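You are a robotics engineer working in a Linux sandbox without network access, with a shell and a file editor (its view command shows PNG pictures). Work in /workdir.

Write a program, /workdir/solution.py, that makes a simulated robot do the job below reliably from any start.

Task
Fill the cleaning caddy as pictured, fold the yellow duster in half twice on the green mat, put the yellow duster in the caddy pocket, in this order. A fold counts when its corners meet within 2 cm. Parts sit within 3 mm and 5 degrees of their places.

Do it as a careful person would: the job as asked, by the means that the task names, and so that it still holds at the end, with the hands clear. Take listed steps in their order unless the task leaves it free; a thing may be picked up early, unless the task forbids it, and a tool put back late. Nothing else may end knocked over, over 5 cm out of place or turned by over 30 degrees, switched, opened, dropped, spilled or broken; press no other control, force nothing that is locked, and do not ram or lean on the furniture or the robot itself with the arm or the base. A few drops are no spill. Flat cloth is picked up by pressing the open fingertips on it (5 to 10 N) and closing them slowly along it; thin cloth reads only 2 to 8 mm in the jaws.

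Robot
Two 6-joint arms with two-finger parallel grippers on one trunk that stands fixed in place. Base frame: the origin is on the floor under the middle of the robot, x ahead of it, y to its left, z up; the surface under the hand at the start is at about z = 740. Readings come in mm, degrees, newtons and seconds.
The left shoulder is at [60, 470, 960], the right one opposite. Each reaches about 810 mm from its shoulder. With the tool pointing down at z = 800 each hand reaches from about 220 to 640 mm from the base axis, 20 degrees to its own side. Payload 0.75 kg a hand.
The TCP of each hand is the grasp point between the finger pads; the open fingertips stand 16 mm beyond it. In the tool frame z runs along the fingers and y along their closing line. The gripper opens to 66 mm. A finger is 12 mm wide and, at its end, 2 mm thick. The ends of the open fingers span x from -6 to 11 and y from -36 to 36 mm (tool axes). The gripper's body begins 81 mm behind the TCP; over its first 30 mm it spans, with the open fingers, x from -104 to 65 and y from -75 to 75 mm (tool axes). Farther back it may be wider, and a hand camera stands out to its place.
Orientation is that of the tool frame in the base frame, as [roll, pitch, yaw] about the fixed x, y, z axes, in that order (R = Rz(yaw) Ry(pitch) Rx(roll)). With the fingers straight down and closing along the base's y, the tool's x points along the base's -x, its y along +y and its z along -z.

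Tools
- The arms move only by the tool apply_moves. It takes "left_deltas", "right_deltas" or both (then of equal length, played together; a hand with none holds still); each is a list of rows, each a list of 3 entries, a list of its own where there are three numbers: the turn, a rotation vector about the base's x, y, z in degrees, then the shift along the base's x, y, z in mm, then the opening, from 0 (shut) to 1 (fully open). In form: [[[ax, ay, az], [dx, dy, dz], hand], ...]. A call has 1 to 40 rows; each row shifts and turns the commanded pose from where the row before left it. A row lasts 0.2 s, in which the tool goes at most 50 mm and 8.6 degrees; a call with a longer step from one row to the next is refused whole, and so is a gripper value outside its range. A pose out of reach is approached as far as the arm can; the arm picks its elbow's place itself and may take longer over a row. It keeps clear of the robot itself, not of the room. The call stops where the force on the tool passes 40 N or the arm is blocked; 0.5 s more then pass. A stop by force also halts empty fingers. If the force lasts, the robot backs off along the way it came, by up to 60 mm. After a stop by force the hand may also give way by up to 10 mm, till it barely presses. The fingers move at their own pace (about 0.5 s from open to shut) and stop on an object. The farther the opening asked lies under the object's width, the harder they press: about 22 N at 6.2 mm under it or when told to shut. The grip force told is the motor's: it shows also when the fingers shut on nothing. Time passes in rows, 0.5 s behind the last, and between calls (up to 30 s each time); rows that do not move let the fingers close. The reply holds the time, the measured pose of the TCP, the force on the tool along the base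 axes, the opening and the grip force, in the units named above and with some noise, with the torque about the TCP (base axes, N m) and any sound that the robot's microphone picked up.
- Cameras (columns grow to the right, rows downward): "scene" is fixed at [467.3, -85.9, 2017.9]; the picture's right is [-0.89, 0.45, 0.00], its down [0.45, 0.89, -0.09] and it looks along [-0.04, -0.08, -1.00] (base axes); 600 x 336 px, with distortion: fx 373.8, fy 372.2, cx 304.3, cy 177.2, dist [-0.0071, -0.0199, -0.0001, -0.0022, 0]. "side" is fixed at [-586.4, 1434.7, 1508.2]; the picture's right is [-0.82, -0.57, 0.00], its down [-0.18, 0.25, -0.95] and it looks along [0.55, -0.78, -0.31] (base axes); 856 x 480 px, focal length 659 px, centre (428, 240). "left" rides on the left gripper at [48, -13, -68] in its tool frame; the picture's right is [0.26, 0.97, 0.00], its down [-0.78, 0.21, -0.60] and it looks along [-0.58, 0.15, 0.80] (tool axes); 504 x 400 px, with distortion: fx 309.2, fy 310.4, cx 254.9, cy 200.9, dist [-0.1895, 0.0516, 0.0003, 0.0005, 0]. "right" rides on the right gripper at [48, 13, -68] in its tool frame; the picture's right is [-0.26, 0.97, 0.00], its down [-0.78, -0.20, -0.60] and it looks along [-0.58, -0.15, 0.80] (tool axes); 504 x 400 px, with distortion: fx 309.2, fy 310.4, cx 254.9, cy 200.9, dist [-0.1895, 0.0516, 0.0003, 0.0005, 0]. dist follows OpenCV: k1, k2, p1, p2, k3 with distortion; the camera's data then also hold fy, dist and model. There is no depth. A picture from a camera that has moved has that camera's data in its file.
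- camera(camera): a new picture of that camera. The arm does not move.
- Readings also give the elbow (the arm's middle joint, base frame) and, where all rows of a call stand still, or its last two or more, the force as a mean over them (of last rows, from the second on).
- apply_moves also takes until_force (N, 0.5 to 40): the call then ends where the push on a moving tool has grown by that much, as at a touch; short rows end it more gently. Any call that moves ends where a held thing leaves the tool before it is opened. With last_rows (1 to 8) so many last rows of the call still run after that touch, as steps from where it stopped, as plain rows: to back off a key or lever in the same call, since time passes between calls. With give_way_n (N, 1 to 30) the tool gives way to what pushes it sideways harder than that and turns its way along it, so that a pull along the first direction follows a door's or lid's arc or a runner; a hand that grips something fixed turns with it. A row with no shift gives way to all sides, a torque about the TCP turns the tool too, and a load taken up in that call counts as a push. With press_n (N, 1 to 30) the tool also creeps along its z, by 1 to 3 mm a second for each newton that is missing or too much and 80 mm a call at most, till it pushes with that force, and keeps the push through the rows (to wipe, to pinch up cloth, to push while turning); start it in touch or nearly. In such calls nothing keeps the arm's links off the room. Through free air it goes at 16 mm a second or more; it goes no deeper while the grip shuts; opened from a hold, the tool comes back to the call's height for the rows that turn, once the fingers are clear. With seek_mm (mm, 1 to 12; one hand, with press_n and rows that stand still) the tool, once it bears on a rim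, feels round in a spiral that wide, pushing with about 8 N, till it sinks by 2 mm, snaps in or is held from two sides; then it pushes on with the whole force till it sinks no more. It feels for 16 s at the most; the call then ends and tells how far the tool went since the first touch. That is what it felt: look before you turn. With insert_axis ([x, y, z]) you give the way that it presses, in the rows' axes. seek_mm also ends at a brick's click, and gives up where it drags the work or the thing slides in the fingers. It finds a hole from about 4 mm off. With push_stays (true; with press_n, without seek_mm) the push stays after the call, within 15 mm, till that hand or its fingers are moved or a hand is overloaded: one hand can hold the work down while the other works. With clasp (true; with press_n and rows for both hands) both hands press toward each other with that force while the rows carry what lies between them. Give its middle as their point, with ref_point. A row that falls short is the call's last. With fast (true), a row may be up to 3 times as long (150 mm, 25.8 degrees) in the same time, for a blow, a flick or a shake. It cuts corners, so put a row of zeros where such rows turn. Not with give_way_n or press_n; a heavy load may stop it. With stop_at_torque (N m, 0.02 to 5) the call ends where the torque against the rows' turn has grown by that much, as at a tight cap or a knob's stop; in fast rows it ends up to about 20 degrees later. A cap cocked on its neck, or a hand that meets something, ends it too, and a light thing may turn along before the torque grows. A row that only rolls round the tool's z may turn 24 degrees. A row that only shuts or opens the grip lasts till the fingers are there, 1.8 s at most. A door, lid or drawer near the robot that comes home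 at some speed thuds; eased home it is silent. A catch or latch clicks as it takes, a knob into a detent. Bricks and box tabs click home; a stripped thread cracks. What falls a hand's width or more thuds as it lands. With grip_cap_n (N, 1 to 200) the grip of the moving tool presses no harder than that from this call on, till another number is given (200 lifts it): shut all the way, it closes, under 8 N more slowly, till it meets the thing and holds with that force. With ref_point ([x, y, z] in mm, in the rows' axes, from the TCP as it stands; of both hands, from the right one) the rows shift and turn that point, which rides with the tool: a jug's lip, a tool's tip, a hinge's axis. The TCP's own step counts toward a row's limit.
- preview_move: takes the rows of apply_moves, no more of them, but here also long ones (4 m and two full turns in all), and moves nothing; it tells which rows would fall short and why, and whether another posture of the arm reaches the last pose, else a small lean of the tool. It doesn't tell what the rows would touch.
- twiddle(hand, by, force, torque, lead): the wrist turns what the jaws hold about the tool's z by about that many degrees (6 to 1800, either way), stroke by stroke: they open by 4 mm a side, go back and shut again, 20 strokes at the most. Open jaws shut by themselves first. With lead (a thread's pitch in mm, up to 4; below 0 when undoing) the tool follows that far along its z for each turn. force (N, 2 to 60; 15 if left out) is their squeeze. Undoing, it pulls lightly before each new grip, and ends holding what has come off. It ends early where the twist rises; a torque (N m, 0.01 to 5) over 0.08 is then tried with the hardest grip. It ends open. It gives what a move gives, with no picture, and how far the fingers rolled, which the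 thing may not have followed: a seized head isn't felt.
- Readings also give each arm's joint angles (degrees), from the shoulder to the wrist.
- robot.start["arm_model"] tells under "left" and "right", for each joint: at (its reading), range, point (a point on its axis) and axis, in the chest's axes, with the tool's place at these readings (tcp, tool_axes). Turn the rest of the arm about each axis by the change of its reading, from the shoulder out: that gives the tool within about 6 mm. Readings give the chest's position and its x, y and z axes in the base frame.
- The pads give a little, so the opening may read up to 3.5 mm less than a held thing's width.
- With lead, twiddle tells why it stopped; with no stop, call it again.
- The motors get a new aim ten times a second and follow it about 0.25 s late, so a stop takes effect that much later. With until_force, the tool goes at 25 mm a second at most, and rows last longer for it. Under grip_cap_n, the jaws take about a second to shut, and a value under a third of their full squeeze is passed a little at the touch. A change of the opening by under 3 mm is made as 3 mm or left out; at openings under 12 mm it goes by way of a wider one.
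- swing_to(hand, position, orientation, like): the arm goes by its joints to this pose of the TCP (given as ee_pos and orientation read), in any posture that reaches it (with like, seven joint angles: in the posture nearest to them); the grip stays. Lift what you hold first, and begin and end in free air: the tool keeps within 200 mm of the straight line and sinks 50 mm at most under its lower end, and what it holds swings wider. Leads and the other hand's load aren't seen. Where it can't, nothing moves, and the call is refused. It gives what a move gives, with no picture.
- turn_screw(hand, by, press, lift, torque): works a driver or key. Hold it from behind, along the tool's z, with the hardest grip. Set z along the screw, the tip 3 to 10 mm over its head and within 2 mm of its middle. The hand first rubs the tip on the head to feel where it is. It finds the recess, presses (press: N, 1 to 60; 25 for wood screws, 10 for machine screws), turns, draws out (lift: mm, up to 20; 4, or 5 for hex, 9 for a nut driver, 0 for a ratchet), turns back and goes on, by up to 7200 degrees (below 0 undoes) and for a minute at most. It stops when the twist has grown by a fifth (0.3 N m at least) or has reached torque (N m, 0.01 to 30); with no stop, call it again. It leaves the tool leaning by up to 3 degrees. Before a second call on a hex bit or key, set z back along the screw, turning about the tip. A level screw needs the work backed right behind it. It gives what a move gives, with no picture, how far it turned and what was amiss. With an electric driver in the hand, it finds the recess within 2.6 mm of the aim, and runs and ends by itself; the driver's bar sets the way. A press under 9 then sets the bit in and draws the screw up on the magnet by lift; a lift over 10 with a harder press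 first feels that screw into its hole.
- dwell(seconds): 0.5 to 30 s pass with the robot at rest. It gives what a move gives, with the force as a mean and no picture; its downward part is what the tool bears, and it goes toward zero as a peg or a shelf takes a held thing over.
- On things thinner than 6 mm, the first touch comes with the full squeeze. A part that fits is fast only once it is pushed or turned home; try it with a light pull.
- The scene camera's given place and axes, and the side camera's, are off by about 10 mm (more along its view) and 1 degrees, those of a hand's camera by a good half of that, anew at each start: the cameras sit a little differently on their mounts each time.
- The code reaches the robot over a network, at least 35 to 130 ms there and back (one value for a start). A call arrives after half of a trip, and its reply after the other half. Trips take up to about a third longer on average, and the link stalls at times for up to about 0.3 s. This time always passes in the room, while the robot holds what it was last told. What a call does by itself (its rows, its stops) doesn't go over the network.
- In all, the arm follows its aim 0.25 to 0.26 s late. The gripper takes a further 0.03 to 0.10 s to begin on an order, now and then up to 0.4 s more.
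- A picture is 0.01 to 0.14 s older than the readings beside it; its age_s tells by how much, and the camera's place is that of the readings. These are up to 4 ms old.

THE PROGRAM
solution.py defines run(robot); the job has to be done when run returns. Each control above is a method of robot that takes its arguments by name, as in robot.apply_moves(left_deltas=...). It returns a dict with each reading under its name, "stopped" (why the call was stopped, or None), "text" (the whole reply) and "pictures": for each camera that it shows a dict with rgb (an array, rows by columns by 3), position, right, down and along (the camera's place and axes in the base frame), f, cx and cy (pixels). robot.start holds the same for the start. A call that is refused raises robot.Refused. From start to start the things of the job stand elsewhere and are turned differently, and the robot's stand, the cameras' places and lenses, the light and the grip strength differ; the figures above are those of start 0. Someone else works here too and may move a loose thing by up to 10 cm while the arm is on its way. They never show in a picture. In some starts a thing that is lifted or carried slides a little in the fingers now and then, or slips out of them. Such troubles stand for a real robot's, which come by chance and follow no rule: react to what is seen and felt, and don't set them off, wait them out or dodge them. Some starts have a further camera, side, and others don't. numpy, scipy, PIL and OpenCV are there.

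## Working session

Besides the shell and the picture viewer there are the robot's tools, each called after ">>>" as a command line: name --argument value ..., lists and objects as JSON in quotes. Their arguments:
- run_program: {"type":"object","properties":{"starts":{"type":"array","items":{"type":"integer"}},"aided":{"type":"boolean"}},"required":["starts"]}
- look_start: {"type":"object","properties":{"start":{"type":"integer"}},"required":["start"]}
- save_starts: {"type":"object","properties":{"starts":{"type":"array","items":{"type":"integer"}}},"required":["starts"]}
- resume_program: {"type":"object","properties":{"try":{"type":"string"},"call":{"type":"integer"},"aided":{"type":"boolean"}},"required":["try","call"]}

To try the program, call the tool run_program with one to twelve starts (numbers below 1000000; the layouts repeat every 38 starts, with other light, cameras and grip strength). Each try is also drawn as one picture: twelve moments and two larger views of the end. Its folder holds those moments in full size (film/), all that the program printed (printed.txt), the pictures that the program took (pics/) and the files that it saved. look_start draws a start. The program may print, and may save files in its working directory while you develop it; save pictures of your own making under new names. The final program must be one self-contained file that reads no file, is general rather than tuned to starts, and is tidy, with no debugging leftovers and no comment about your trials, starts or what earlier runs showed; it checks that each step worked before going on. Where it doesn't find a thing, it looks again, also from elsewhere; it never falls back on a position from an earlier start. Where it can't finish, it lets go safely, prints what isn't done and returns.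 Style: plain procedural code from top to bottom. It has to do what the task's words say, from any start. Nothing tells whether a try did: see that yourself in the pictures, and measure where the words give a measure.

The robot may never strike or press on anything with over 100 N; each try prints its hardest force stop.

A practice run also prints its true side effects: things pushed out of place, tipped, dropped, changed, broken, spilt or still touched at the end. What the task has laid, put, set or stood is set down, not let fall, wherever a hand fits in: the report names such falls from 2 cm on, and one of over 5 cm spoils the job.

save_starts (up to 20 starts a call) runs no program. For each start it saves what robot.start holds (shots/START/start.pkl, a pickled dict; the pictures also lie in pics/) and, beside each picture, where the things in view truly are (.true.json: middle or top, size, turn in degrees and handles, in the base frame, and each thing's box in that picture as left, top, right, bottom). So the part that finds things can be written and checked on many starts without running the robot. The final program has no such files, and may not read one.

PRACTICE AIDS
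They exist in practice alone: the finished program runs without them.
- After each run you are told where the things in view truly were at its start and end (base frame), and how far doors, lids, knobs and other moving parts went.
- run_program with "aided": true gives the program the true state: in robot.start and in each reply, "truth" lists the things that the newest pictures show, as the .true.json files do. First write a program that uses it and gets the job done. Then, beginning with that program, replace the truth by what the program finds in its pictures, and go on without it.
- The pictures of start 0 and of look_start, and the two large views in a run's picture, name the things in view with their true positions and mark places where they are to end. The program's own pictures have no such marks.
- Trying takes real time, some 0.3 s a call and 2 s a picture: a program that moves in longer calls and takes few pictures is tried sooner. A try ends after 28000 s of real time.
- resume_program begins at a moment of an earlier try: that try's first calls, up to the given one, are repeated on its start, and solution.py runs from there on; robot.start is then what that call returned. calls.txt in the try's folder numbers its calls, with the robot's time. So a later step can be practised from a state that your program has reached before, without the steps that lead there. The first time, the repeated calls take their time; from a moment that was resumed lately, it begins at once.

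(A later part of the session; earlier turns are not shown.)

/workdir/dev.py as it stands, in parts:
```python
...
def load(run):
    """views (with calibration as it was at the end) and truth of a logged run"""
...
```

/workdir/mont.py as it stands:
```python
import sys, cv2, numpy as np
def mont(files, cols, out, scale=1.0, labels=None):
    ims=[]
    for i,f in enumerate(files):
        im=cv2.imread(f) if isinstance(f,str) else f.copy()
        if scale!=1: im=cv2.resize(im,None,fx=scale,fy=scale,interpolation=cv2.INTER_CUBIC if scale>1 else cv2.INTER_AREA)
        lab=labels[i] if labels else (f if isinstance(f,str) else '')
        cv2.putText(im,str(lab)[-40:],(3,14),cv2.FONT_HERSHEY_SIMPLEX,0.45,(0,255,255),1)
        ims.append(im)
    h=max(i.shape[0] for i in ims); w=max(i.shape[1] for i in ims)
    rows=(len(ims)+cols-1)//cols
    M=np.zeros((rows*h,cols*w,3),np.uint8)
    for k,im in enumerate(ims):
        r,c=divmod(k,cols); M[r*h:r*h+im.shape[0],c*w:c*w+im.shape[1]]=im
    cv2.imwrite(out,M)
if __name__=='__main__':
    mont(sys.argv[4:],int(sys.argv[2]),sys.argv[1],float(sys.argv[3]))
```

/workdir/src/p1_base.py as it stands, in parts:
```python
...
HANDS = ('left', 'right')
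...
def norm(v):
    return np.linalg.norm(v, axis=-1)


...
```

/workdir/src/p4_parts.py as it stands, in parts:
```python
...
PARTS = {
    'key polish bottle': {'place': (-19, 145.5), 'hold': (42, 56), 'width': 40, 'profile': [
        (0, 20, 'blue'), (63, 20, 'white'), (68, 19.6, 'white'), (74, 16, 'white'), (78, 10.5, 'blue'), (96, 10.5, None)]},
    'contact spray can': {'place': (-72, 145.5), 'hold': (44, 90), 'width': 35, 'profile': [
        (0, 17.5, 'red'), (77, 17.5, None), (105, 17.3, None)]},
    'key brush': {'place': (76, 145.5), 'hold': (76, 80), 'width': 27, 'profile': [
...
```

View /workdir/v/a.png

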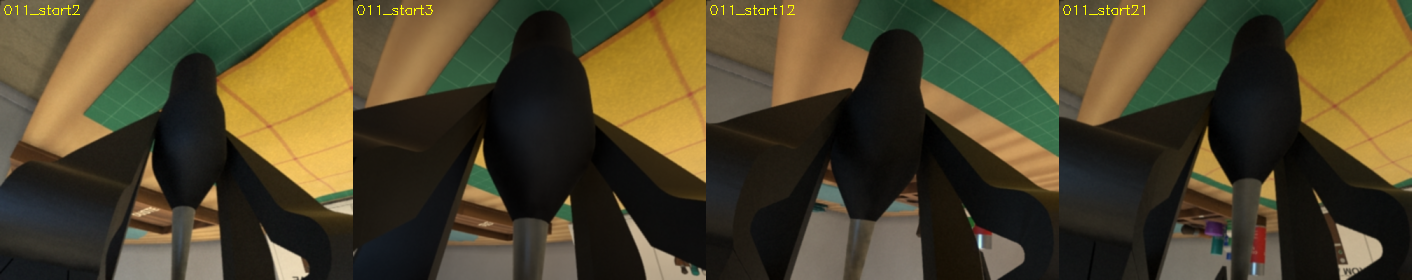

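```bash
cd /workdir; cat > t_ev.py <<'E'
from dev import *
for run in sys.argv[1:]:
    L=pickle.load(open(f'runs/{run}/log.pkl','rb')); T={}; prev={}
    for e in L:
        r=e['reply']
        if r.get('stopped') and 'sank' not in r['stopped']: print(run,e['n'],e['tag'],'STOP',r['stopped'][:90])
        for t in r.get('truth',[]):
            n=t['name']
            if 'centre' not in t: continue
            if n in T and e['call']!='camera' and 'left_ee_pos' in r:
                c=np.array(t['centre']); d=c-T[n]['centre']
                near=min(min(norm(c-r[h+'_ee_pos']),norm(np.array(T[n]['centre'])-prev.get(h,c+999))) for h in HANDS)
                if norm(d)>12 and near>110 and n not in ('cleaning caddy',): print(run,e['n'],e['tag'],'|',n,T[n]['centre'],'->',t['centre'],'tilt',t.get('tilt'),'yaw',T[n].get('yaw'),t.get('yaw'),'near %.0f'%near)
            T[n]=t
        for h in HANDS:
            if h+'_ee_pos' in r: prev[h]=np.array(r[h+'_ee_pos'])
E
python t_ev.py 009_start{0,3,12,21} 011_start{0,12,21,23,31,33} | cut -c1-200; grep -h held runs/011_start{12,21,23,31,33}/say.txt runs/009*/say.txt | awk '{print}' | python -c "
import sys,re
for l in sys.stdin:
    a=re.findall(r'\[([^\]]*)\]',l)
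    try: p=[float(x) for x in a[1].split()]; r=[float(x) for x in a[2].split()]
    except: continue
    if max(map(abs,p))>4.2 or max(map(abs,r))>4: print(l.strip()[:130])"
```

```text
009_start0 1  | yellow patch plug [337.0, 534.0, 745.0] -> [293.0, 534.0, 745.0] tilt 90 yaw -176.0 -177.0 near 234
009_start0 2  | yellow patch plug [293.0, 534.0, 745.0] -> [337.0, 534.0, 745.0] tilt 90 yaw -177.0 -176.0 near 219
009_start0 2  | yellow patch plug [337.0, 534.0, 745.0] -> [293.0, 534.0, 745.0] tilt 90 yaw -176.0 -177.0 near 218
009_start0 3  | yellow patch plug [293.0, 534.0, 745.0] -> [337.0, 534.0, 745.0] tilt 90 yaw -177.0 -176.0 near 234
009_start0 26 mat | yellow patch plug [337.0, 534.0, 745.0] -> [293.0, 534.0, 745.0] tilt 90 yaw -176.0 -177.0 near 298
009_start0 26 mat | yellow patch plug [293.0, 534.0, 745.0] -> [337.0, 534.0, 745.0] tilt 90 yaw -177.0 -176.0 near 304
009_start0 27 mat | yellow patch plug [337.0, 534.0, 745.0] -> [293.0, 534.0, 745.0] tilt 90 yaw -176.0 -177.0 near 297
009_start0 27 mat | yellow patch plug [293.0, 534.0, 745.0] -> [337.0, 534.0, 745.0] tilt 90 yaw -177.0 -176.0 near 298
009_start0 29 mat | yellow patch plug [337.0, 534.0, 745.0] -> [293.0, 534.0, 745.0] tilt 90 yaw -176.0 -177.0 near 297
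009_start0 29 mat | yellow patch plug [293.0, 534.0, 745.0] -> [337.0, 534.0, 745.0] tilt 90 yaw -177.0 -176.0 near 297
009_start0 31 mat | yellow patch plug [337.0, 534.0, 745.0] -> [293.0, 534.0, 745.0] tilt 90 yaw -176.0 -177.0 near 297
009_start0 31 mat | yellow patch plug [293.0, 534.0, 745.0] -> [337.0, 534.0, 745.0] tilt 90 yaw -177.0 -176.0 near 297
009_start0 33 mat | yellow patch plug [337.0, 534.0, 745.0] -> [293.0, 534.0, 745.0] tilt 90 yaw -176.0 -177.0 near 297
009_start0 33 mat | yellow patch plug [293.0, 534.0, 745.0] -> [337.0, 534.0, 745.0] tilt 90 yaw -177.0 -176.0 near 297
009_start0 35 mat | yellow patch plug [337.0, 534.0, 745.0] -> [293.0, 534.0, 745.0] tilt 90 yaw -176.0 -177.0 near 297
009_start0 35 mat | yellow patch plug [293.0, 534.0, 745.0] -> [337.0, 534.0, 745.0] tilt 90 yaw -177.0 -176.0 near 297
009_start0 37 mat | yellow patch plug [337.0, 534.0, 745.0] -> [293.0, 534.0, 745.0] tilt 90 yaw -176.0 -177.0 near 297
009_start0 37 mat | yellow patch plug [293.0, 534.0, 745.0] -> [337.0, 534.0, 745.0] tilt 90 yaw -177.0 -176.0 near 297
009_start0 39 mat | yellow patch plug [337.0, 534.0, 745.0] -> [293.0, 534.0, 745.0] tilt 90 yaw -176.0 -177.0 near 297
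009_start0 39 mat | yellow patch plug [293.0, 534.0, 745.0] -> [337.0, 534.0, 745.0] tilt 90 yaw -177.0 -176.0 near 297
009_start0 41 mat | yellow patch plug [337.0, 534.0, 745.0] -> [293.0, 534.0, 745.0] tilt 90 yaw -176.0 -177.0 near 297
009_start0 41 mat | yellow patch plug [293.0, 534.0, 745.0] -> [337.0, 534.0, 745.0] tilt 90 yaw -177.0 -176.0 near 297
009_start0 43 mat | yellow patch plug [337.0, 534.0, 745.0] -> [293.0, 534.0, 745.0] tilt 90 yaw -176.0 -177.0 near 298
009_start0 43 mat | yellow patch plug [293.0, 534.0, 745.0] -> [337.0, 534.0, 745.0] tilt 90 yaw -177.0 -176.0 near 297
009_start0 45 mat | yellow patch plug [337.0, 534.0, 745.0] -> [293.0, 534.0, 745.0] tilt 90 yaw -176.0 -177.0 near 298
009_start0 45 mat | yellow patch plug [293.0, 534.0, 745.0] -> [337.0, 534.0, 745.0] tilt 90 yaw -177.0 -176.0 near 298
009_start0 47 mat | yellow patch plug [337.0, 534.0, 745.0] -> [293.0, 534.0, 745.0] tilt 90 yaw -176.0 -177.0 near 298
009_start0 47 mat | yellow patch plug [293.0, 534.0, 745.0] -> [337.0, 534.0, 745.0] tilt 90 yaw -177.0 -176.0 near 298
009_start0 48 caddy | yellow patch plug [337.0, 534.0, 745.0] -> [293.0, 534.0, 745.0] tilt 90 yaw -176.0 -177.0 near 298
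009_start0 48 caddy | yellow patch plug [293.0, 534.0, 745.0] -> [337.0, 534.0, 745.0] tilt 90 yaw -177.0 -176.0 near 298
009_start0 50 caddy | yellow patch plug [337.0, 534.0, 745.0] -> [293.0, 534.0, 745.0] tilt 90 yaw -176.0 -177.0 near 298
009_start0 50 caddy | yellow patch plug [293.0, 534.0, 745.0] -> [337.0, 534.0, 745.0] tilt 90 yaw -177.0 -176.0 near 298
009_start0 76 set key polish bottle | yellow patch plug [337.0, 534.0, 745.0] -> [293.0, 534.0, 745.0] tilt 90 yaw -176.0 -177.0 near 339
009_start0 76 set key polish bottle | yellow patch plug [293.0, 534.0, 745.0] -> [337.0, 534.0, 745.0] tilt 90 yaw -177.0 -176.0 near 342
009_start0 77 pick key polish bottle | yellow patch plug [337.0, 534.0, 745.0] -> [293.0, 534.0, 745.0] tilt 90 yaw -176.0 -177.0 near 338
009_start0 77 pick key polish bottle | yellow patch plug [293.0, 534.0, 745.0] -> [337.0, 534.0, 745.0] tilt 90 yaw -177.0 -176.0 near 339
009_start0 79 pick key polish bottle | yellow patch plug [337.0, 534.0, 745.0] -> [293.0, 534.0, 745.0] tilt 90 yaw -176.0 -177.0 near 338
009_start0 79 pick key polish bottle | yellow patch plug [293.0, 534.0, 745.0] -> [337.0, 534.0, 745.0] tilt 90 yaw -177.0 -176.0 near 338
009_start0 80 pick key polish bottle | yellow patch plug [337.0, 534.0, 745.0] -> [293.0, 534.0, 745.0] tilt 90 yaw -176.0 -177.0 near 338
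009_start0 80 pick key polish bottle | yellow patch plug [293.0, 534.0, 745.0] -> [337.0, 534.0, 745.0] tilt 90 yaw -177.0 -176.0 near 338
009_start0 81 pick key polish bottle | yellow patch plug [337.0, 534.0, 745.0] -> [293.0, 534.0, 745.0] tilt 90 yaw -176.0 -177.0 near 338
009_start0 81 pick key polish bottle | yellow patch plug [293.0, 534.0, 745.0] -> [337.0, 534.0, 745.0] tilt 90 yaw -177.0 -176.0 near 338
009_start0 82 pick key polish bottle | yellow patch plug [337.0, 534.0, 745.0] -> [293.0, 534.0, 745.0] tilt 90 yaw -176.0 -177.0 near 338
009_start0 82 pick key polish bottle | yellow patch plug [293.0, 534.0, 745.0] -> [337.0, 534.0, 745.0] tilt 90 yaw -177.0 -176.0 near 338
009_start0 83 pick key polish bottle | yellow patch plug [337.0, 534.0, 745.0] -> [293.0, 534.0, 745.0] tilt 90 yaw -176.0 -177.0 near 338
009_start0 83 pick key polish bottle | yellow patch plug [293.0, 534.0, 745.0] -> [337.0, 534.0, 745.0] tilt 90 yaw -177.0 -176.0 near 338
009_start0 84 pick key polish bottle | yellow patch plug [337.0, 534.0, 745.0] -> [293.0, 534.0, 745.0] tilt 90 yaw -176.0 -177.0 near 338
009_start0 84 pick key polish bottle | yellow patch plug [293.0, 534.0, 745.0] -> [337.0, 534.0, 745.0] tilt 90 yaw -177.0 -176.0 near 338
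009_start0 85 pick key polish bottle | yellow patch plug [337.0, 534.0, 745.0] -> [293.0, 534.0, 745.0] tilt 90 yaw -176.0 -177.0 near 338
009_start0 85 pick key polish bottle | yellow patch plug [293.0, 534.0, 745.0] -> [337.0, 534.0, 745.0] tilt 90 yaw -177.0 -176.0 near 338
009_start0 86 pick key polish bottle | yellow patch plug [337.0, 534.0, 745.0] -> [293.0, 534.0, 745.0] tilt 90 yaw -176.0 -177.0 near 338
009_start0 86 pick key polish bottle | yellow patch plug [293.0, 534.0, 745.0] -> [337.0, 534.0, 745.0] tilt 90 yaw -177.0 -176.0 near 338
009_start0 87 pick key polish bottle | yellow patch plug [337.0, 534.0, 745.0] -> [293.0, 534.0, 745.0] tilt 90 yaw -176.0 -177.0 near 338
009_start0 87 pick key polish bottle | yellow patch plug [293.0, 534.0, 745.0] -> [337.0, 534.0, 745.0] tilt 90 yaw -177.0 -176.0 near 338
009_start0 88 insert key polish bottle | yellow patch plug [337.0, 534.0, 745.0] -> [293.0, 534.0, 745.0] tilt 90 yaw -176.0 -177.0 near 338
009_start3 1  | yellow patch plug [387.0, 634.0, 745.0] -> [343.0, 634.0, 745.0] tilt 90 yaw -176.0 -177.0 near 245
009_start3 2  | yellow patch plug [343.0, 634.0, 745.0] -> [387.0, 634.0, 745.0] tilt 90 yaw -177.0 -176.0 near 231
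009_start3 2  | yellow patch plug [387.0, 634.0, 745.0] -> [343.0, 634.0, 745.0] tilt 90 yaw -176.0 -177.0 near 231
009_start3 3  | yellow patch plug [343.0, 634.0, 745.0] -> [387.0, 634.0, 745.0] tilt 90 yaw -177.0 -176.0 near 245
009_start3 25 mat | yellow patch plug [387.0, 634.0, 745.0] -> [343.0, 634.0, 745.0] tilt 90 yaw -176.0 -177.0 near 288
009_start3 25 mat | yellow patch plug [343.0, 634.0, 745.0] -> [387.0, 634.0, 745.0] tilt 90 yaw -177.0 -176.0 near 303
009_start3 26 mat | yellow patch plug [387.0, 634.0, 745.0] -> [343.0, 634.0, 745.0] tilt 90 yaw -176.0 -177.0 near 288
009_start3 26 mat | yellow patch plug [343.0, 634.0, 745.0] -> [387.0, 634.0, 745.0] tilt 90 yaw -177.0 -176.0 near 288
009_start3 27 mat | yellow patch plug [387.0, 634.0, 745.0] -> [343.0, 634.0, 745.0] tilt 90 yaw -176.0 -177.0 near 288
009_start3 27 mat | yellow patch plug [343.0, 634.0, 745.0] -> [387.0, 634.0, 745.0] tilt 90 yaw -177.0 -176.0 near 288
009_start3 29 mat | yellow patch plug [387.0, 634.0, 745.0] -> [343.0, 634.0, 745.0] tilt 90 yaw -176.0 -177.0 near 288
009_start3 29 mat | yellow patch plug [343.0, 634.0, 745.0] -> [387.0, 634.0, 745.0] tilt 90 yaw -177.0 -176.0 near 288
009_start3 31 mat | yellow patch plug [387.0, 634.0, 745.0] -> [343.0, 634.0, 745.0] tilt 90 yaw -176.0 -177.0 near 288
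009_start3 31 mat | yellow patch plug [343.0, 634.0, 745.0] -> [387.0, 634.0, 745.0] tilt 90 yaw -177.0 -176.0 near 288
009_start3 33 mat | yellow patch plug [387.0, 634.0, 745.0] -> [343.0, 634.0, 745.0] tilt 90 yaw -176.0 -177.0 near 288
009_start3 33 mat | yellow patch plug [343.0, 634.0, 745.0] -> [387.0, 634.0, 745.0] tilt 90 yaw -177.0 -176.0 near 288
009_start3 35 mat | yellow patch plug [387.0, 634.0, 745.0] -> [343.0, 634.0, 745.0] tilt 90 yaw -176.0 -177.0 near 289
009_start3 35 mat | yellow patch plug [343.0, 634.0, 745.0] -> [387.0, 634.0, 745.0] tilt 90 yaw -177.0 -176.0 near 288
009_start3 37 mat | yellow patch plug [387.0, 634.0, 745.0] -> [343.0, 634.0, 745.0] tilt 90 yaw -176.0 -177.0 near 288
009_start3 37 mat | yellow patch plug [343.0, 634.0, 745.0] -> [387.0, 634.0, 745.0] tilt 90 yaw -177.0 -176.0 near 289
009_start3 39 mat | yellow patch plug [387.0, 634.0, 745.0] -> [343.0, 634.0, 745.0] tilt 90 yaw -176.0 -177.0 near 289
009_start3 39 mat | yellow patch plug [343.0, 634.0, 745.0] -> [387.0, 634.0, 745.0] tilt 90 yaw -177.0 -176.0 near 288
009_start3 41 mat | yellow patch plug [387.0, 634.0, 745.0] -> [343.0, 634.0, 745.0] tilt 90 yaw -176.0 -177.0 near 289
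009_start3 41 mat | yellow patch plug [343.0, 634.0, 745.0] -> [387.0, 634.0, 745.0] tilt 90 yaw -177.0 -176.0 near 289
009_start3 43 mat | yellow patch plug [387.0, 634.0, 745.0] -> [343.0, 634.0, 745.0] tilt 90 yaw -176.0 -177.0 near 289
009_start3 43 mat | yellow patch plug [343.0, 634.0, 745.0] -> [387.0, 634.0, 745.0] tilt 90 yaw -177.0 -176.0 near 289
009_start3 45 mat | yellow patch plug [387.0, 634.0, 745.0] -> [343.0, 634.0, 745.0] tilt 90 yaw -176.0 -177.0 near 289
009_start3 45 mat | yellow patch plug [343.0, 634.0, 745.0] -> [387.0, 634.0, 745.0] tilt 90 yaw -177.0 -176.0 near 289
009_start3 47 mat | yellow patch plug [387.0, 634.0, 745.0] -> [343.0, 634.0, 745.0] tilt 90 yaw -176.0 -177.0 near 289
009_start3 47 mat | yellow patch plug [343.0, 634.0, 745.0] -> [387.0, 634.0, 745.0] tilt 90 yaw -177.0 -176.0 near 289
009_start3 48 caddy | yellow patch plug [387.0, 634.0, 745.0] -> [343.0, 634.0, 745.0] tilt 90 yaw -176.0 -177.0 near 289
009_start3 48 caddy | yellow patch plug [343.0, 634.0, 745.0] -> [387.0, 634.0, 745.0] tilt 90 yaw -177.0 -176.0 near 289
009_start3 50 caddy | yellow patch plug [387.0, 634.0, 745.0] -> [343.0, 634.0, 745.0] tilt 90 yaw -176.0 -177.0 near 289
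009_start3 50 caddy | yellow patch plug [343.0, 634.0, 745.0] -> [387.0, 634.0, 745.0] tilt 90 yaw -177.0 -176.0 near 289
009_start3 58 survey | orange patch plug [477.0, 559.0, 745.0] -> [433.0, 559.0, 745.0] tilt 90 yaw -176.0 -177.0 near 354
009_start3 76 set key polish bottle | yellow patch plug [387.0, 634.0, 745.0] -> [343.0, 634.0, 745.0] tilt 90 yaw -176.0 -177.0 near 291
009_start3 76 set key polish bottle | yellow patch plug [343.0, 634.0, 745.0] -> [387.0, 634.0, 745.0] tilt 90 yaw -177.0 -176.0 near 305
009_start3 77 pick key polish bottle | yellow patch plug [387.0, 634.0, 745.0] -> [343.0, 634.0, 745.0] tilt 90 yaw -176.0 -177.0 near 291
009_start3 77 pick key polish bottle | yellow patch plug [343.0, 634.0, 745.0] -> [387.0, 634.0, 745.0] tilt 90 yaw -177.0 -176.0 near 291
009_start3 79 pick key polish bottle | yellow patch plug [387.0, 634.0, 745.0] -> [343.0, 634.0, 745.0] tilt 90 yaw -176.0 -177.0 near 291
009_start3 79 pick key polish bottle | yellow patch plug [343.0, 634.0, 745.0] -> [387.0, 634.0, 745.0] tilt 90 yaw -177.0 -176.0 near 291
009_start3 80 pick key polish bottle | yellow patch plug [387.0, 634.0, 745.0] -> [343.0, 634.0, 745.0] tilt 90 yaw -176.0 -177.0 near 291
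009_start3 80 pick key polish bottle | yellow patch plug [343.0, 634.0, 745.0] -> [387.0, 634.0, 745.0] tilt 90 yaw -177.0 -176.0 near 291
009_start3 81 pick key polish bottle | yellow patch plug [387.0, 634.0, 745.0] -> [343.0, 634.0, 745.0] tilt 90 yaw -176.0 -177.0 near 291
009_start3 81 pick key polish bottle | yellow patch plug [343.0, 634.0, 745.0] -> [387.0, 634.0, 745.0] tilt 90 yaw -177.0 -176.0 near 291
009_start3 82 pick key polish bottle | yellow patch plug [387.0, 634.0, 745.0] -> [343.0, 634.0, 745.0] tilt 90 yaw -176.0 -177.0 near 291
009_start3 82 pick key polish bottle | yellow patch plug [343.0, 634.0, 745.0] -> [387.0, 634.0, 745.0] tilt 90 yaw -177.0 -176.0 near 291
009_start3 83 pick key polish bottle | yellow patch plug [387.0, 634.0, 745.0] -> [343.0, 634.0, 745.0] tilt 90 yaw -176.0 -177.0 near 291
009_start3 83 pick key polish bottle | yellow patch plug [343.0, 634.0, 745.0] -> [387.0, 634.0, 745.0] tilt 90 yaw -177.0 -176.0 near 291
009_start3 84 pick key polish bottle | yellow patch plug [387.0, 634.0, 745.0] -> [343.0, 634.0, 745.0] tilt 90 yaw -176.0 -177.0 near 291
009_start3 84 pick key polish bottle | yellow patch plug [343.0, 634.0, 745.0] -> [387.0, 634.0, 745.0] tilt 90 yaw -177.0 -176.0 near 291
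009_start3 85 pick key polish bottle | yellow patch plug [387.0, 634.0, 745.0] -> [343.0, 634.0, 745.0] tilt 90 yaw -176.0 -177.0 near 291
009_start3 85 pick key polish bottle | yellow patch plug [343.0, 634.0, 745.0] -> [387.0, 634.0, 745.0] tilt 90 yaw -177.0 -176.0 near 291
009_start3 86 pick key polish bottle | yellow patch plug [387.0, 634.0, 745.0] -> [343.0, 634.0, 745.0] tilt 90 yaw -176.0 -177.0 near 291
009_start3 86 pick key polish bottle | yellow patch plug [343.0, 634.0, 745.0] -> [387.0, 634.0, 745.0] tilt 90 yaw -177.0 -176.0 near 291
009_start3 87 pick key polish bottle | yellow patch plug [387.0, 634.0, 745.0] -> [343.0, 634.0, 745.0] tilt 90 yaw -176.0 -177.0 near 291
009_start3 87 pick key polish bottle | yellow patch plug [343.0, 634.0, 745.0] -> [387.0, 634.0, 745.0] tilt 90 yaw -177.0 -176.0 near 291
009_start3 88 insert key polish bottle | yellow patch plug [387.0, 634.0, 745.0] -> [343.0, 634.0, 745.0] tilt 90 yaw -176.0 -177.0 near 291
009_start3 88 insert key polish bottle | yellow patch plug [343.0, 634.0, 745.0] -> [387.0, 634.0, 745.0] tilt 90 yaw -177.0 -176.0 near 291
009_start3 90 insert key polish bottle | yellow patch plug [387.0, 634.0, 745.0] -> [343.0, 634.0, 745.0] tilt 90 yaw -176.0 -177.0 near 291
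009_start3 90 insert key polish bottle | yellow patch plug [343.0, 634.0, 745.0] -> [387.0, 634.0, 745.0] tilt 90 yaw -177.0 -176.0 near 291
009_start3 91 insert key polish bottle | yellow patch plug [387.0, 634.0, 745.0] -> [343.0, 634.0, 745.0] tilt 90 yaw -176.0 -177.0 near 291
009_start3 91 insert key polish bottle | yellow patch plug [343.0, 634.0, 745.0] -> [387.0, 634.0, 745.0] tilt 90 yaw -177.0 -176.0 near 291
< truncated lines 119-1259 >
...9.0, 745.0] -> [573.0, 509.0, 745.0] tilt 90 yaw -176.0 -177.0 near 245
011_start33 197 pick fader grease pot | purple patch plug [573.0, 509.0, 745.0] -> [617.0, 509.0, 745.0] tilt 90 yaw -177.0 -176.0 near 235
011_start33 197 pick fader grease pot | purple patch plug [617.0, 509.0, 745.0] -> [573.0, 509.0, 745.0] tilt 90 yaw -176.0 -177.0 near 233
011_start33 198 pick fader grease pot | purple patch plug [573.0, 509.0, 745.0] -> [617.0, 509.0, 745.0] tilt 90 yaw -177.0 -176.0 near 236
011_start33 198 pick fader grease pot | purple patch plug [617.0, 509.0, 745.0] -> [573.0, 509.0, 745.0] tilt 90 yaw -176.0 -177.0 near 235
011_start33 199 pick fader grease pot | purple patch plug [573.0, 509.0, 745.0] -> [617.0, 509.0, 745.0] tilt 90 yaw -177.0 -176.0 near 236
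011_start33 199 pick fader grease pot | purple patch plug [617.0, 509.0, 745.0] -> [573.0, 509.0, 745.0] tilt 90 yaw -176.0 -177.0 near 236
011_start33 200 pick fader grease pot | purple patch plug [573.0, 509.0, 745.0] -> [617.0, 509.0, 745.0] tilt 90 yaw -177.0 -176.0 near 241
011_start33 200 pick fader grease pot | purple patch plug [617.0, 509.0, 745.0] -> [573.0, 509.0, 745.0] tilt 90 yaw -176.0 -177.0 near 236
011_start33 206 set fader grease pot | yellow patch plug [437.0, 584.0, 745.0] -> [393.0, 584.0, 745.0] tilt 90 yaw -176.0 -177.0 near 306
011_start33 206 set fader grease pot | yellow patch plug [393.0, 584.0, 745.0] -> [437.0, 584.0, 745.0] tilt 90 yaw -177.0 -176.0 near 326
011_start33 207 pick fader grease pot | yellow patch plug [437.0, 584.0, 745.0] -> [393.0, 584.0, 745.0] tilt 90 yaw -176.0 -177.0 near 306
011_start33 207 pick fader grease pot | yellow patch plug [393.0, 584.0, 745.0] -> [437.0, 584.0, 745.0] tilt 90 yaw -177.0 -176.0 near 306
011_start33 209 pick fader grease pot | yellow patch plug [437.0, 584.0, 745.0] -> [393.0, 584.0, 745.0] tilt 90 yaw -176.0 -177.0 near 306
011_start33 209 pick fader grease pot | yellow patch plug [393.0, 584.0, 745.0] -> [437.0, 584.0, 745.0] tilt 90 yaw -177.0 -176.0 near 306
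011_start33 210 pick fader grease pot | yellow patch plug [437.0, 584.0, 745.0] -> [393.0, 584.0, 745.0] tilt 90 yaw -176.0 -177.0 near 306
011_start33 210 pick fader grease pot | yellow patch plug [393.0, 584.0, 745.0] -> [437.0, 584.0, 745.0] tilt 90 yaw -177.0 -176.0 near 306
011_start33 211 pick fader grease pot | yellow patch plug [437.0, 584.0, 745.0] -> [393.0, 584.0, 745.0] tilt 90 yaw -176.0 -177.0 near 306
011_start33 211 pick fader grease pot | yellow patch plug [393.0, 584.0, 745.0] -> [437.0, 584.0, 745.0] tilt 90 yaw -177.0 -176.0 near 306
011_start33 212 pick fader grease pot | yellow patch plug [437.0, 584.0, 745.0] -> [393.0, 584.0, 745.0] tilt 90 yaw -176.0 -177.0 near 306
011_start33 212 pick fader grease pot | yellow patch plug [393.0, 584.0, 745.0] -> [437.0, 584.0, 745.0] tilt 90 yaw -177.0 -176.0 near 306
011_start33 213 pick fader grease pot | yellow patch plug [437.0, 584.0, 745.0] -> [393.0, 584.0, 745.0] tilt 90 yaw -176.0 -177.0 near 306
011_start33 213 pick fader grease pot | yellow patch plug [393.0, 584.0, 745.0] -> [437.0, 584.0, 745.0] tilt 90 yaw -177.0 -176.0 near 306
011_start33 214 insert fader grease pot | yellow patch plug [437.0, 584.0, 745.0] -> [393.0, 584.0, 745.0] tilt 90 yaw -176.0 -177.0 near 306
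011_start33 214 insert fader grease pot | yellow patch plug [393.0, 584.0, 745.0] -> [437.0, 584.0, 745.0] tilt 90 yaw -177.0 -176.0 near 306
011_start33 216 insert fader grease pot | yellow patch plug [437.0, 584.0, 745.0] -> [393.0, 584.0, 745.0] tilt 90 yaw -176.0 -177.0 near 306
011_start33 216 insert fader grease pot | yellow patch plug [393.0, 584.0, 745.0] -> [437.0, 584.0, 745.0] tilt 90 yaw -177.0 -176.0 near 306
011_start33 217 insert fader grease pot | yellow patch plug [437.0, 584.0, 745.0] -> [393.0, 584.0, 745.0] tilt 90 yaw -176.0 -177.0 near 306
011_start33 217 insert fader grease pot | yellow patch plug [393.0, 584.0, 745.0] -> [437.0, 584.0, 745.0] tilt 90 yaw -177.0 -176.0 near 306
011_start33 218 insert fader grease pot | yellow patch plug [437.0, 584.0, 745.0] -> [393.0, 584.0, 745.0] tilt 90 yaw -176.0 -177.0 near 306
011_start33 218 insert fader grease pot | yellow patch plug [393.0, 584.0, 745.0] -> [437.0, 584.0, 745.0] tilt 90 yaw -177.0 -176.0 near 306
011_start33 219 insert fader grease pot | yellow patch plug [437.0, 584.0, 745.0] -> [393.0, 584.0, 745.0] tilt 90 yaw -176.0 -177.0 near 306
011_start33 219 insert fader grease pot | yellow patch plug [393.0, 584.0, 745.0] -> [437.0, 584.0, 745.0] tilt 90 yaw -177.0 -176.0 near 306
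011_start33 220 insert fader grease pot | yellow patch plug [437.0, 584.0, 745.0] -> [393.0, 584.0, 745.0] tilt 90 yaw -176.0 -177.0 near 307
011_start33 220 insert fader grease pot | yellow patch plug [393.0, 584.0, 745.0] -> [437.0, 584.0, 745.0] tilt 90 yaw -177.0 -176.0 near 306
011_start33 221 insert fader grease pot | yellow patch plug [437.0, 584.0, 745.0] -> [393.0, 584.0, 745.0] tilt 90 yaw -176.0 -177.0 near 307
011_start33 221 insert fader grease pot | yellow patch plug [393.0, 584.0, 745.0] -> [437.0, 584.0, 745.0] tilt 90 yaw -177.0 -176.0 near 307
011_start33 222 insert fader grease pot | yellow patch plug [437.0, 584.0, 745.0] -> [393.0, 584.0, 745.0] tilt 90 yaw -176.0 -177.0 near 307
011_start33 222 insert fader grease pot | yellow patch plug [393.0, 584.0, 745.0] -> [437.0, 584.0, 745.0] tilt 90 yaw -177.0 -176.0 near 307
011_start33 224 insert fader grease pot | yellow patch plug [437.0, 584.0, 745.0] -> [393.0, 584.0, 745.0] tilt 90 yaw -176.0 -177.0 near 307
011_start33 224 insert fader grease pot | yellow patch plug [393.0, 584.0, 745.0] -> [437.0, 584.0, 745.0] tilt 90 yaw -177.0 -176.0 near 307
011_start33 226 insert fader grease pot | yellow patch plug [437.0, 584.0, 745.0] -> [393.0, 584.0, 745.0] tilt 90 yaw -176.0 -177.0 near 307
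011_start33 226 insert fader grease pot | yellow patch plug [393.0, 584.0, 745.0] -> [437.0, 584.0, 745.0] tilt 90 yaw -177.0 -176.0 near 307
011_start33 227 insert fader grease pot | yellow patch plug [437.0, 584.0, 745.0] -> [393.0, 584.0, 745.0] tilt 90 yaw -176.0 -177.0 near 307
011_start33 227 insert fader grease pot | yellow patch plug [393.0, 584.0, 745.0] -> [437.0, 584.0, 745.0] tilt 90 yaw -177.0 -176.0 near 307
011_start33 242 set head cleaner bottle | yellow patch plug [437.0, 584.0, 745.0] -> [393.0, 584.0, 745.0] tilt 90 yaw -176.0 -177.0 near 307
011_start33 242 set head cleaner bottle | yellow patch plug [393.0, 584.0, 745.0] -> [437.0, 584.0, 745.0] tilt 90 yaw -177.0 -176.0 near 328
011_start33 243 pick head cleaner bottle | yellow patch plug [437.0, 584.0, 745.0] -> [393.0, 584.0, 745.0] tilt 90 yaw -176.0 -177.0 near 307
011_start33 243 pick head cleaner bottle | yellow patch plug [393.0, 584.0, 745.0] -> [437.0, 584.0, 745.0] tilt 90 yaw -177.0 -176.0 near 307
011_start33 245 pick head cleaner bottle | yellow patch plug [437.0, 584.0, 745.0] -> [393.0, 584.0, 745.0] tilt 90 yaw -176.0 -177.0 near 307
011_start33 245 pick head cleaner bottle | yellow patch plug [393.0, 584.0, 745.0] -> [437.0, 584.0, 745.0] tilt 90 yaw -177.0 -176.0 near 307
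011_start33 246 pick head cleaner bottle | yellow patch plug [437.0, 584.0, 745.0] -> [393.0, 584.0, 745.0] tilt 90 yaw -176.0 -177.0 near 307
011_start33 246 pick head cleaner bottle | yellow patch plug [393.0, 584.0, 745.0] -> [437.0, 584.0, 745.0] tilt 90 yaw -177.0 -176.0 near 307
011_start33 247 pick head cleaner bottle | yellow patch plug [437.0, 584.0, 745.0] -> [393.0, 584.0, 745.0] tilt 90 yaw -176.0 -177.0 near 307
011_start33 247 pick head cleaner bottle | yellow patch plug [393.0, 584.0, 745.0] -> [437.0, 584.0, 745.0] tilt 90 yaw -177.0 -176.0 near 307
011_start33 248 pick head cleaner bottle | yellow patch plug [437.0, 584.0, 745.0] -> [393.0, 584.0, 745.0] tilt 90 yaw -176.0 -177.0 near 307
011_start33 248 pick head cleaner bottle | yellow patch plug [393.0, 584.0, 745.0] -> [437.0, 584.0, 745.0] tilt 90 yaw -177.0 -176.0 near 307
011_start33 249 pick head cleaner bottle | yellow patch plug [437.0, 584.0, 745.0] -> [393.0, 584.0, 745.0] tilt 90 yaw -176.0 -177.0 near 307
011_start33 249 pick head cleaner bottle | yellow patch plug [393.0, 584.0, 745.0] -> [437.0, 584.0, 745.0] tilt 90 yaw -177.0 -176.0 near 307
011_start33 250 insert head cleaner bottle | yellow patch plug [437.0, 584.0, 745.0] -> [393.0, 584.0, 745.0] tilt 90 yaw -176.0 -177.0 near 307
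011_start33 250 insert head cleaner bottle | yellow patch plug [393.0, 584.0, 745.0] -> [437.0, 584.0, 745.0] tilt 90 yaw -177.0 -176.0 near 307
011_start33 252 insert head cleaner bottle | yellow patch plug [437.0, 584.0, 745.0] -> [393.0, 584.0, 745.0] tilt 90 yaw -176.0 -177.0 near 307
011_start33 252 insert head cleaner bottle | yellow patch plug [393.0, 584.0, 745.0] -> [437.0, 584.0, 745.0] tilt 90 yaw -177.0 -176.0 near 307
011_start33 253 insert head cleaner bottle | yellow patch plug [437.0, 584.0, 745.0] -> [393.0, 584.0, 745.0] tilt 90 yaw -176.0 -177.0 near 308
011_start33 253 insert head cleaner bottle | yellow patch plug [393.0, 584.0, 745.0] -> [437.0, 584.0, 745.0] tilt 90 yaw -177.0 -176.0 near 307
011_start33 254 insert head cleaner bottle | yellow patch plug [437.0, 584.0, 745.0] -> [393.0, 584.0, 745.0] tilt 90 yaw -176.0 -177.0 near 308
011_start33 254 insert head cleaner bottle | yellow patch plug [393.0, 584.0, 745.0] -> [437.0, 584.0, 745.0] tilt 90 yaw -177.0 -176.0 near 308
011_start33 255 insert head cleaner bottle | yellow patch plug [437.0, 584.0, 745.0] -> [393.0, 584.0, 745.0] tilt 90 yaw -176.0 -177.0 near 308
011_start33 255 insert head cleaner bottle | yellow patch plug [393.0, 584.0, 745.0] -> [437.0, 584.0, 745.0] tilt 90 yaw -177.0 -176.0 near 308
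011_start33 256 insert head cleaner bottle | yellow patch plug [437.0, 584.0, 745.0] -> [393.0, 584.0, 745.0] tilt 90 yaw -176.0 -177.0 near 308
011_start33 256 insert head cleaner bottle | yellow patch plug [393.0, 584.0, 745.0] -> [437.0, 584.0, 745.0] tilt 90 yaw -177.0 -176.0 near 308
011_start33 258 insert head cleaner bottle | yellow patch plug [437.0, 584.0, 745.0] -> [393.0, 584.0, 745.0] tilt 90 yaw -176.0 -177.0 near 308
011_start33 258 insert head cleaner bottle | yellow patch plug [393.0, 584.0, 745.0] -> [437.0, 584.0, 745.0] tilt 90 yaw -177.0 -176.0 near 308
011_start33 260 insert head cleaner bottle | yellow patch plug [437.0, 584.0, 745.0] -> [393.0, 584.0, 745.0] tilt 90 yaw -176.0 -177.0 near 308
011_start33 260 insert head cleaner bottle | yellow patch plug [393.0, 584.0, 745.0] -> [437.0, 584.0, 745.0] tilt 90 yaw -177.0 -176.0 near 308
011_start33 261 insert head cleaner bottle | yellow patch plug [437.0, 584.0, 745.0] -> [393.0, 584.0, 745.0] tilt 90 yaw -176.0 -177.0 near 308
011_start33 261 insert head cleaner bottle | yellow patch plug [393.0, 584.0, 745.0] -> [437.0, 584.0, 745.0] tilt 90 yaw -177.0 -176.0 near 308
011_start33 263 insert head cleaner bottle | yellow patch plug [437.0, 584.0, 745.0] -> [393.0, 584.0, 745.0] tilt 90 yaw -176.0 -177.0 near 306
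011_start33 263 insert head cleaner bottle | yellow patch plug [393.0, 584.0, 745.0] -> [437.0, 584.0, 745.0] tilt 90 yaw -177.0 -176.0 near 308
011_start33 264 pick dust blower | yellow patch plug [437.0, 584.0, 745.0] -> [393.0, 584.0, 745.0] tilt 90 yaw -176.0 -177.0 near 306
011_start33 264 pick dust blower | yellow patch plug [393.0, 584.0, 745.0] -> [437.0, 584.0, 745.0] tilt 90 yaw -177.0 -176.0 near 306
011_start33 266 pick dust blower | yellow patch plug [437.0, 584.0, 745.0] -> [393.0, 584.0, 745.0] tilt 90 yaw -176.0 -177.0 near 306
011_start33 266 pick dust blower | yellow patch plug [393.0, 584.0, 745.0] -> [437.0, 584.0, 745.0] tilt 90 yaw -177.0 -176.0 near 306
011_start33 267 pick dust blower | yellow patch plug [437.0, 584.0, 745.0] -> [393.0, 584.0, 745.0] tilt 90 yaw -176.0 -177.0 near 306
011_start33 267 pick dust blower | yellow patch plug [393.0, 584.0, 745.0] -> [437.0, 584.0, 745.0] tilt 90 yaw -177.0 -176.0 near 306
011_start33 268 pick dust blower | yellow patch plug [437.0, 584.0, 745.0] -> [393.0, 584.0, 745.0] tilt 90 yaw -176.0 -177.0 near 306
011_start33 268 pick dust blower | yellow patch plug [393.0, 584.0, 745.0] -> [437.0, 584.0, 745.0] tilt 90 yaw -177.0 -176.0 near 306
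011_start33 269 pick dust blower | yellow patch plug [437.0, 584.0, 745.0] -> [393.0, 584.0, 745.0] tilt 90 yaw -176.0 -177.0 near 306
011_start33 269 pick dust blower | yellow patch plug [393.0, 584.0, 745.0] -> [437.0, 584.0, 745.0] tilt 90 yaw -177.0 -176.0 near 306
011_start33 270 pick dust blower | yellow patch plug [437.0, 584.0, 745.0] -> [393.0, 584.0, 745.0] tilt 90 yaw -176.0 -177.0 near 306
011_start33 270 pick dust blower | yellow patch plug [393.0, 584.0, 745.0] -> [437.0, 584.0, 745.0] tilt 90 yaw -177.0 -176.0 near 306
011_start33 271 pick dust blower | yellow patch plug [437.0, 584.0, 745.0] -> [393.0, 584.0, 745.0] tilt 90 yaw -176.0 -177.0 near 306
011_start33 271 pick dust blower | yellow patch plug [393.0, 584.0, 745.0] -> [437.0, 584.0, 745.0] tilt 90 yaw -177.0 -176.0 near 306
011_start33 272 pick dust blower | yellow patch plug [437.0, 584.0, 745.0] -> [393.0, 584.0, 745.0] tilt 90 yaw -176.0 -177.0 near 306
011_start33 272 pick dust blower | yellow patch plug [393.0, 584.0, 745.0] -> [437.0, 584.0, 745.0] tilt 90 yaw -177.0 -176.0 near 306
011_start33 273 pick dust blower | yellow patch plug [437.0, 584.0, 745.0] -> [393.0, 584.0, 745.0] tilt 90 yaw -176.0 -177.0 near 305
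011_start33 273 pick dust blower | yellow patch plug [393.0, 584.0, 745.0] -> [437.0, 584.0, 745.0] tilt 90 yaw -177.0 -176.0 near 306
011_start33 274 insert dust blower | yellow patch plug [437.0, 584.0, 745.0] -> [393.0, 584.0, 745.0] tilt 90 yaw -176.0 -177.0 near 305
011_start33 274 insert dust blower | yellow patch plug [393.0, 584.0, 745.0] -> [437.0, 584.0, 745.0] tilt 90 yaw -177.0 -176.0 near 305
[81 201s]    held key polish bottle gap 38.9 [ 1.1 -0.3 -5.5] [-0.3 -0.   0. ] n 110 share 0.75
[117 272s]    held contact spray can gap 33.8 [ 1.4 -0.2 -5. ] [ 0.2 -0.3 -0. ] n 94 share 0.95
[153 368s]    held key brush gap 19.5 [-1.2 -0.4  0. ] [ 0.8  5.  -0.2] n 111 share 0.68
[245 573s]    SEEK [ 0.4  1.6 -0.2] [-7.4 -1.1  0. ] stopped in row 3 (right hand): it sank and bears again, or is held from two s
[130 324s]    SEEK [ 1.6  3.3 -0.3] [7.9 2.6 3.8] stopped in row 3 (right hand): it sank and bears again, or is held from two side
[235 560s]    SEEK [ 0.7  0.7 -0.7] [-1.9 -0.2  4.2] stopped in row 3 (right hand): it sank and bears again, or is held from two s
[221 523s]    SEEK [0.1 0.3 0.3] [-0.9  0.1  5.5] stopped in row 3 (right hand): it sank and bears again, or is held from two side
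[85 205s]    held key polish bottle gap 35.7 [-0.9  0.3 -3.3] [ 0.9 -4.2 -0.6] n 115 share 0.38
[257 607s]    held head cleaner bottle gap 25.5 [-1.2  0.3 -0.5] [0.5 4.1 0. ] n 99 share 0.58
```

```bash
cd /workdir; sed -i "s/if 'centre' not in t: continue/if n not in PARTS and n not in ('cleaning caddy','yellow duster'): continue/; s/ and n not in ('cleaning caddy',)//" t_ev.py; python t_ev.py 009_start{0,3,12,21} 011_start{0,2,12,21,23,31,33} | cut -c1-190 | head -20; grep -E "held key polish|grip right key polish|set key" runs/011_start23/say.txt | head -4 | cut -c1-150
```

```text
011_start2 197 insert swab tube STOP stopped in row 5 (right hand): the force on the tool passed its limit at 40 N (the reading
[73 191s]    held key polish bottle gap 38.6 [ 1.6  0.2 -3. ] [-0.1 -0.1  0. ] n 99 share 0.60
[74 193s]    set key polish bottle [308.8   9.7 744. ] off [ 0.8 -1.6  1.7] [-0.4 -1.1  7.5] None
[83 214s]    grip right key polish bottle tilt 11 [ 2.5  0.  56.4] off [-0.7  0.2 -0. ] None
[88 225s]    held key polish bottle gap 38.6 [-0.4 -0.1  1.4] [-0.1  2.1  0. ] n 136 share 0.54
```

```bash
cd /workdir; cat > t_ev.py <<'E'
from dev import *
for run in sys.argv[1:]:
    L=pickle.load(open(f'runs/{run}/log.pkl','rb')); T={}
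    for e in L:
        r=e['reply']
        if r.get('stopped') and 'sank' not in r['stopped']: print(run,e['n'],e['tag'],'STOP',r['stopped'][:90])
        for t in r.get('truth',[]):
            n=t['name']
            if n not in PARTS and n not in ('cleaning caddy','yellow duster'): continue
            if n in T and norm(np.subtract(t['centre'],T[n]['centre']))>12:
                b=pickle.loads(e['state'])
                if n in b.get('parts',{}) and n not in b.get('filled',[]) and norm((b['parts'][n][0]-t['centre'])[:2])>15 or n not in PARTS or not e['tag'].startswith(('pick','set','insert')):
                    print(run,e['n'],e['tag'],'|',n,T[n]['centre'],'->',t['centre'],'tilt',t.get('tilt'),'yaw',T[n].get('yaw'),t.get('yaw'))
            T[n]=t
E
python t_ev.py 009_start{0,3,12,21} 011_start{0,2,12,21,23,31,33} | cut -c1-190 | head -20; grep -B3 -A3 "not where" runs/011_start23/say.txt | cut -c1-150
```

```text
011_start2 95 insert key polish bottle | key polish bottle [333.0, -437.0, 797.0] -> [331.0, -430.0, 787.0] tilt 77 yaw -30.0 -5.0
011_start2 197 insert swab tube STOP stopped in row 5 (right hand): the force on the tool passed its limit at 40 N (the reading
011_start21 156 insert key brush | key brush [638.0, -513.0, 813.0] -> [592.0, -516.0, 778.0] tilt 88 yaw 149.0 92.0
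011_start23 97 insert key polish bottle | key polish bottle [599.0, -370.0, 806.0] -> [613.0, -368.0, 787.0] tilt 77 yaw -12.0 -61.0
[109 277s]    set contact spray can [308.8   9.7 744. ] off [ 1.5 -3.4  2.2] [ 1.3 -2.2  9.4] None
[114 293s]    pin contact spray can [310.5   7.9 743.9] n 142 share 0.17 score 0.19 TRUTH [-3.2  7.4] tilt 0
[114 293s]    pin contact spray can [312.8   0.4 743.8] n 142 share 0.82 score 0.34 TRUTH [-0.9 -0.1] tilt 0
[114 293s] TROUBLE the contact spray can is not where it was
[117 296s]    pin contact spray can [312.9   0.5 743.9] n 142 share 0.78 score 0.36 TRUTH [-0.8 -0. ] tilt 0
[119 299s]    first [0.6 0.5 0.1]
[119 299s]    grip right contact spray can tilt 0 [ 2.5  0.  67. ] off [0.6 0.5 0.1] None
```

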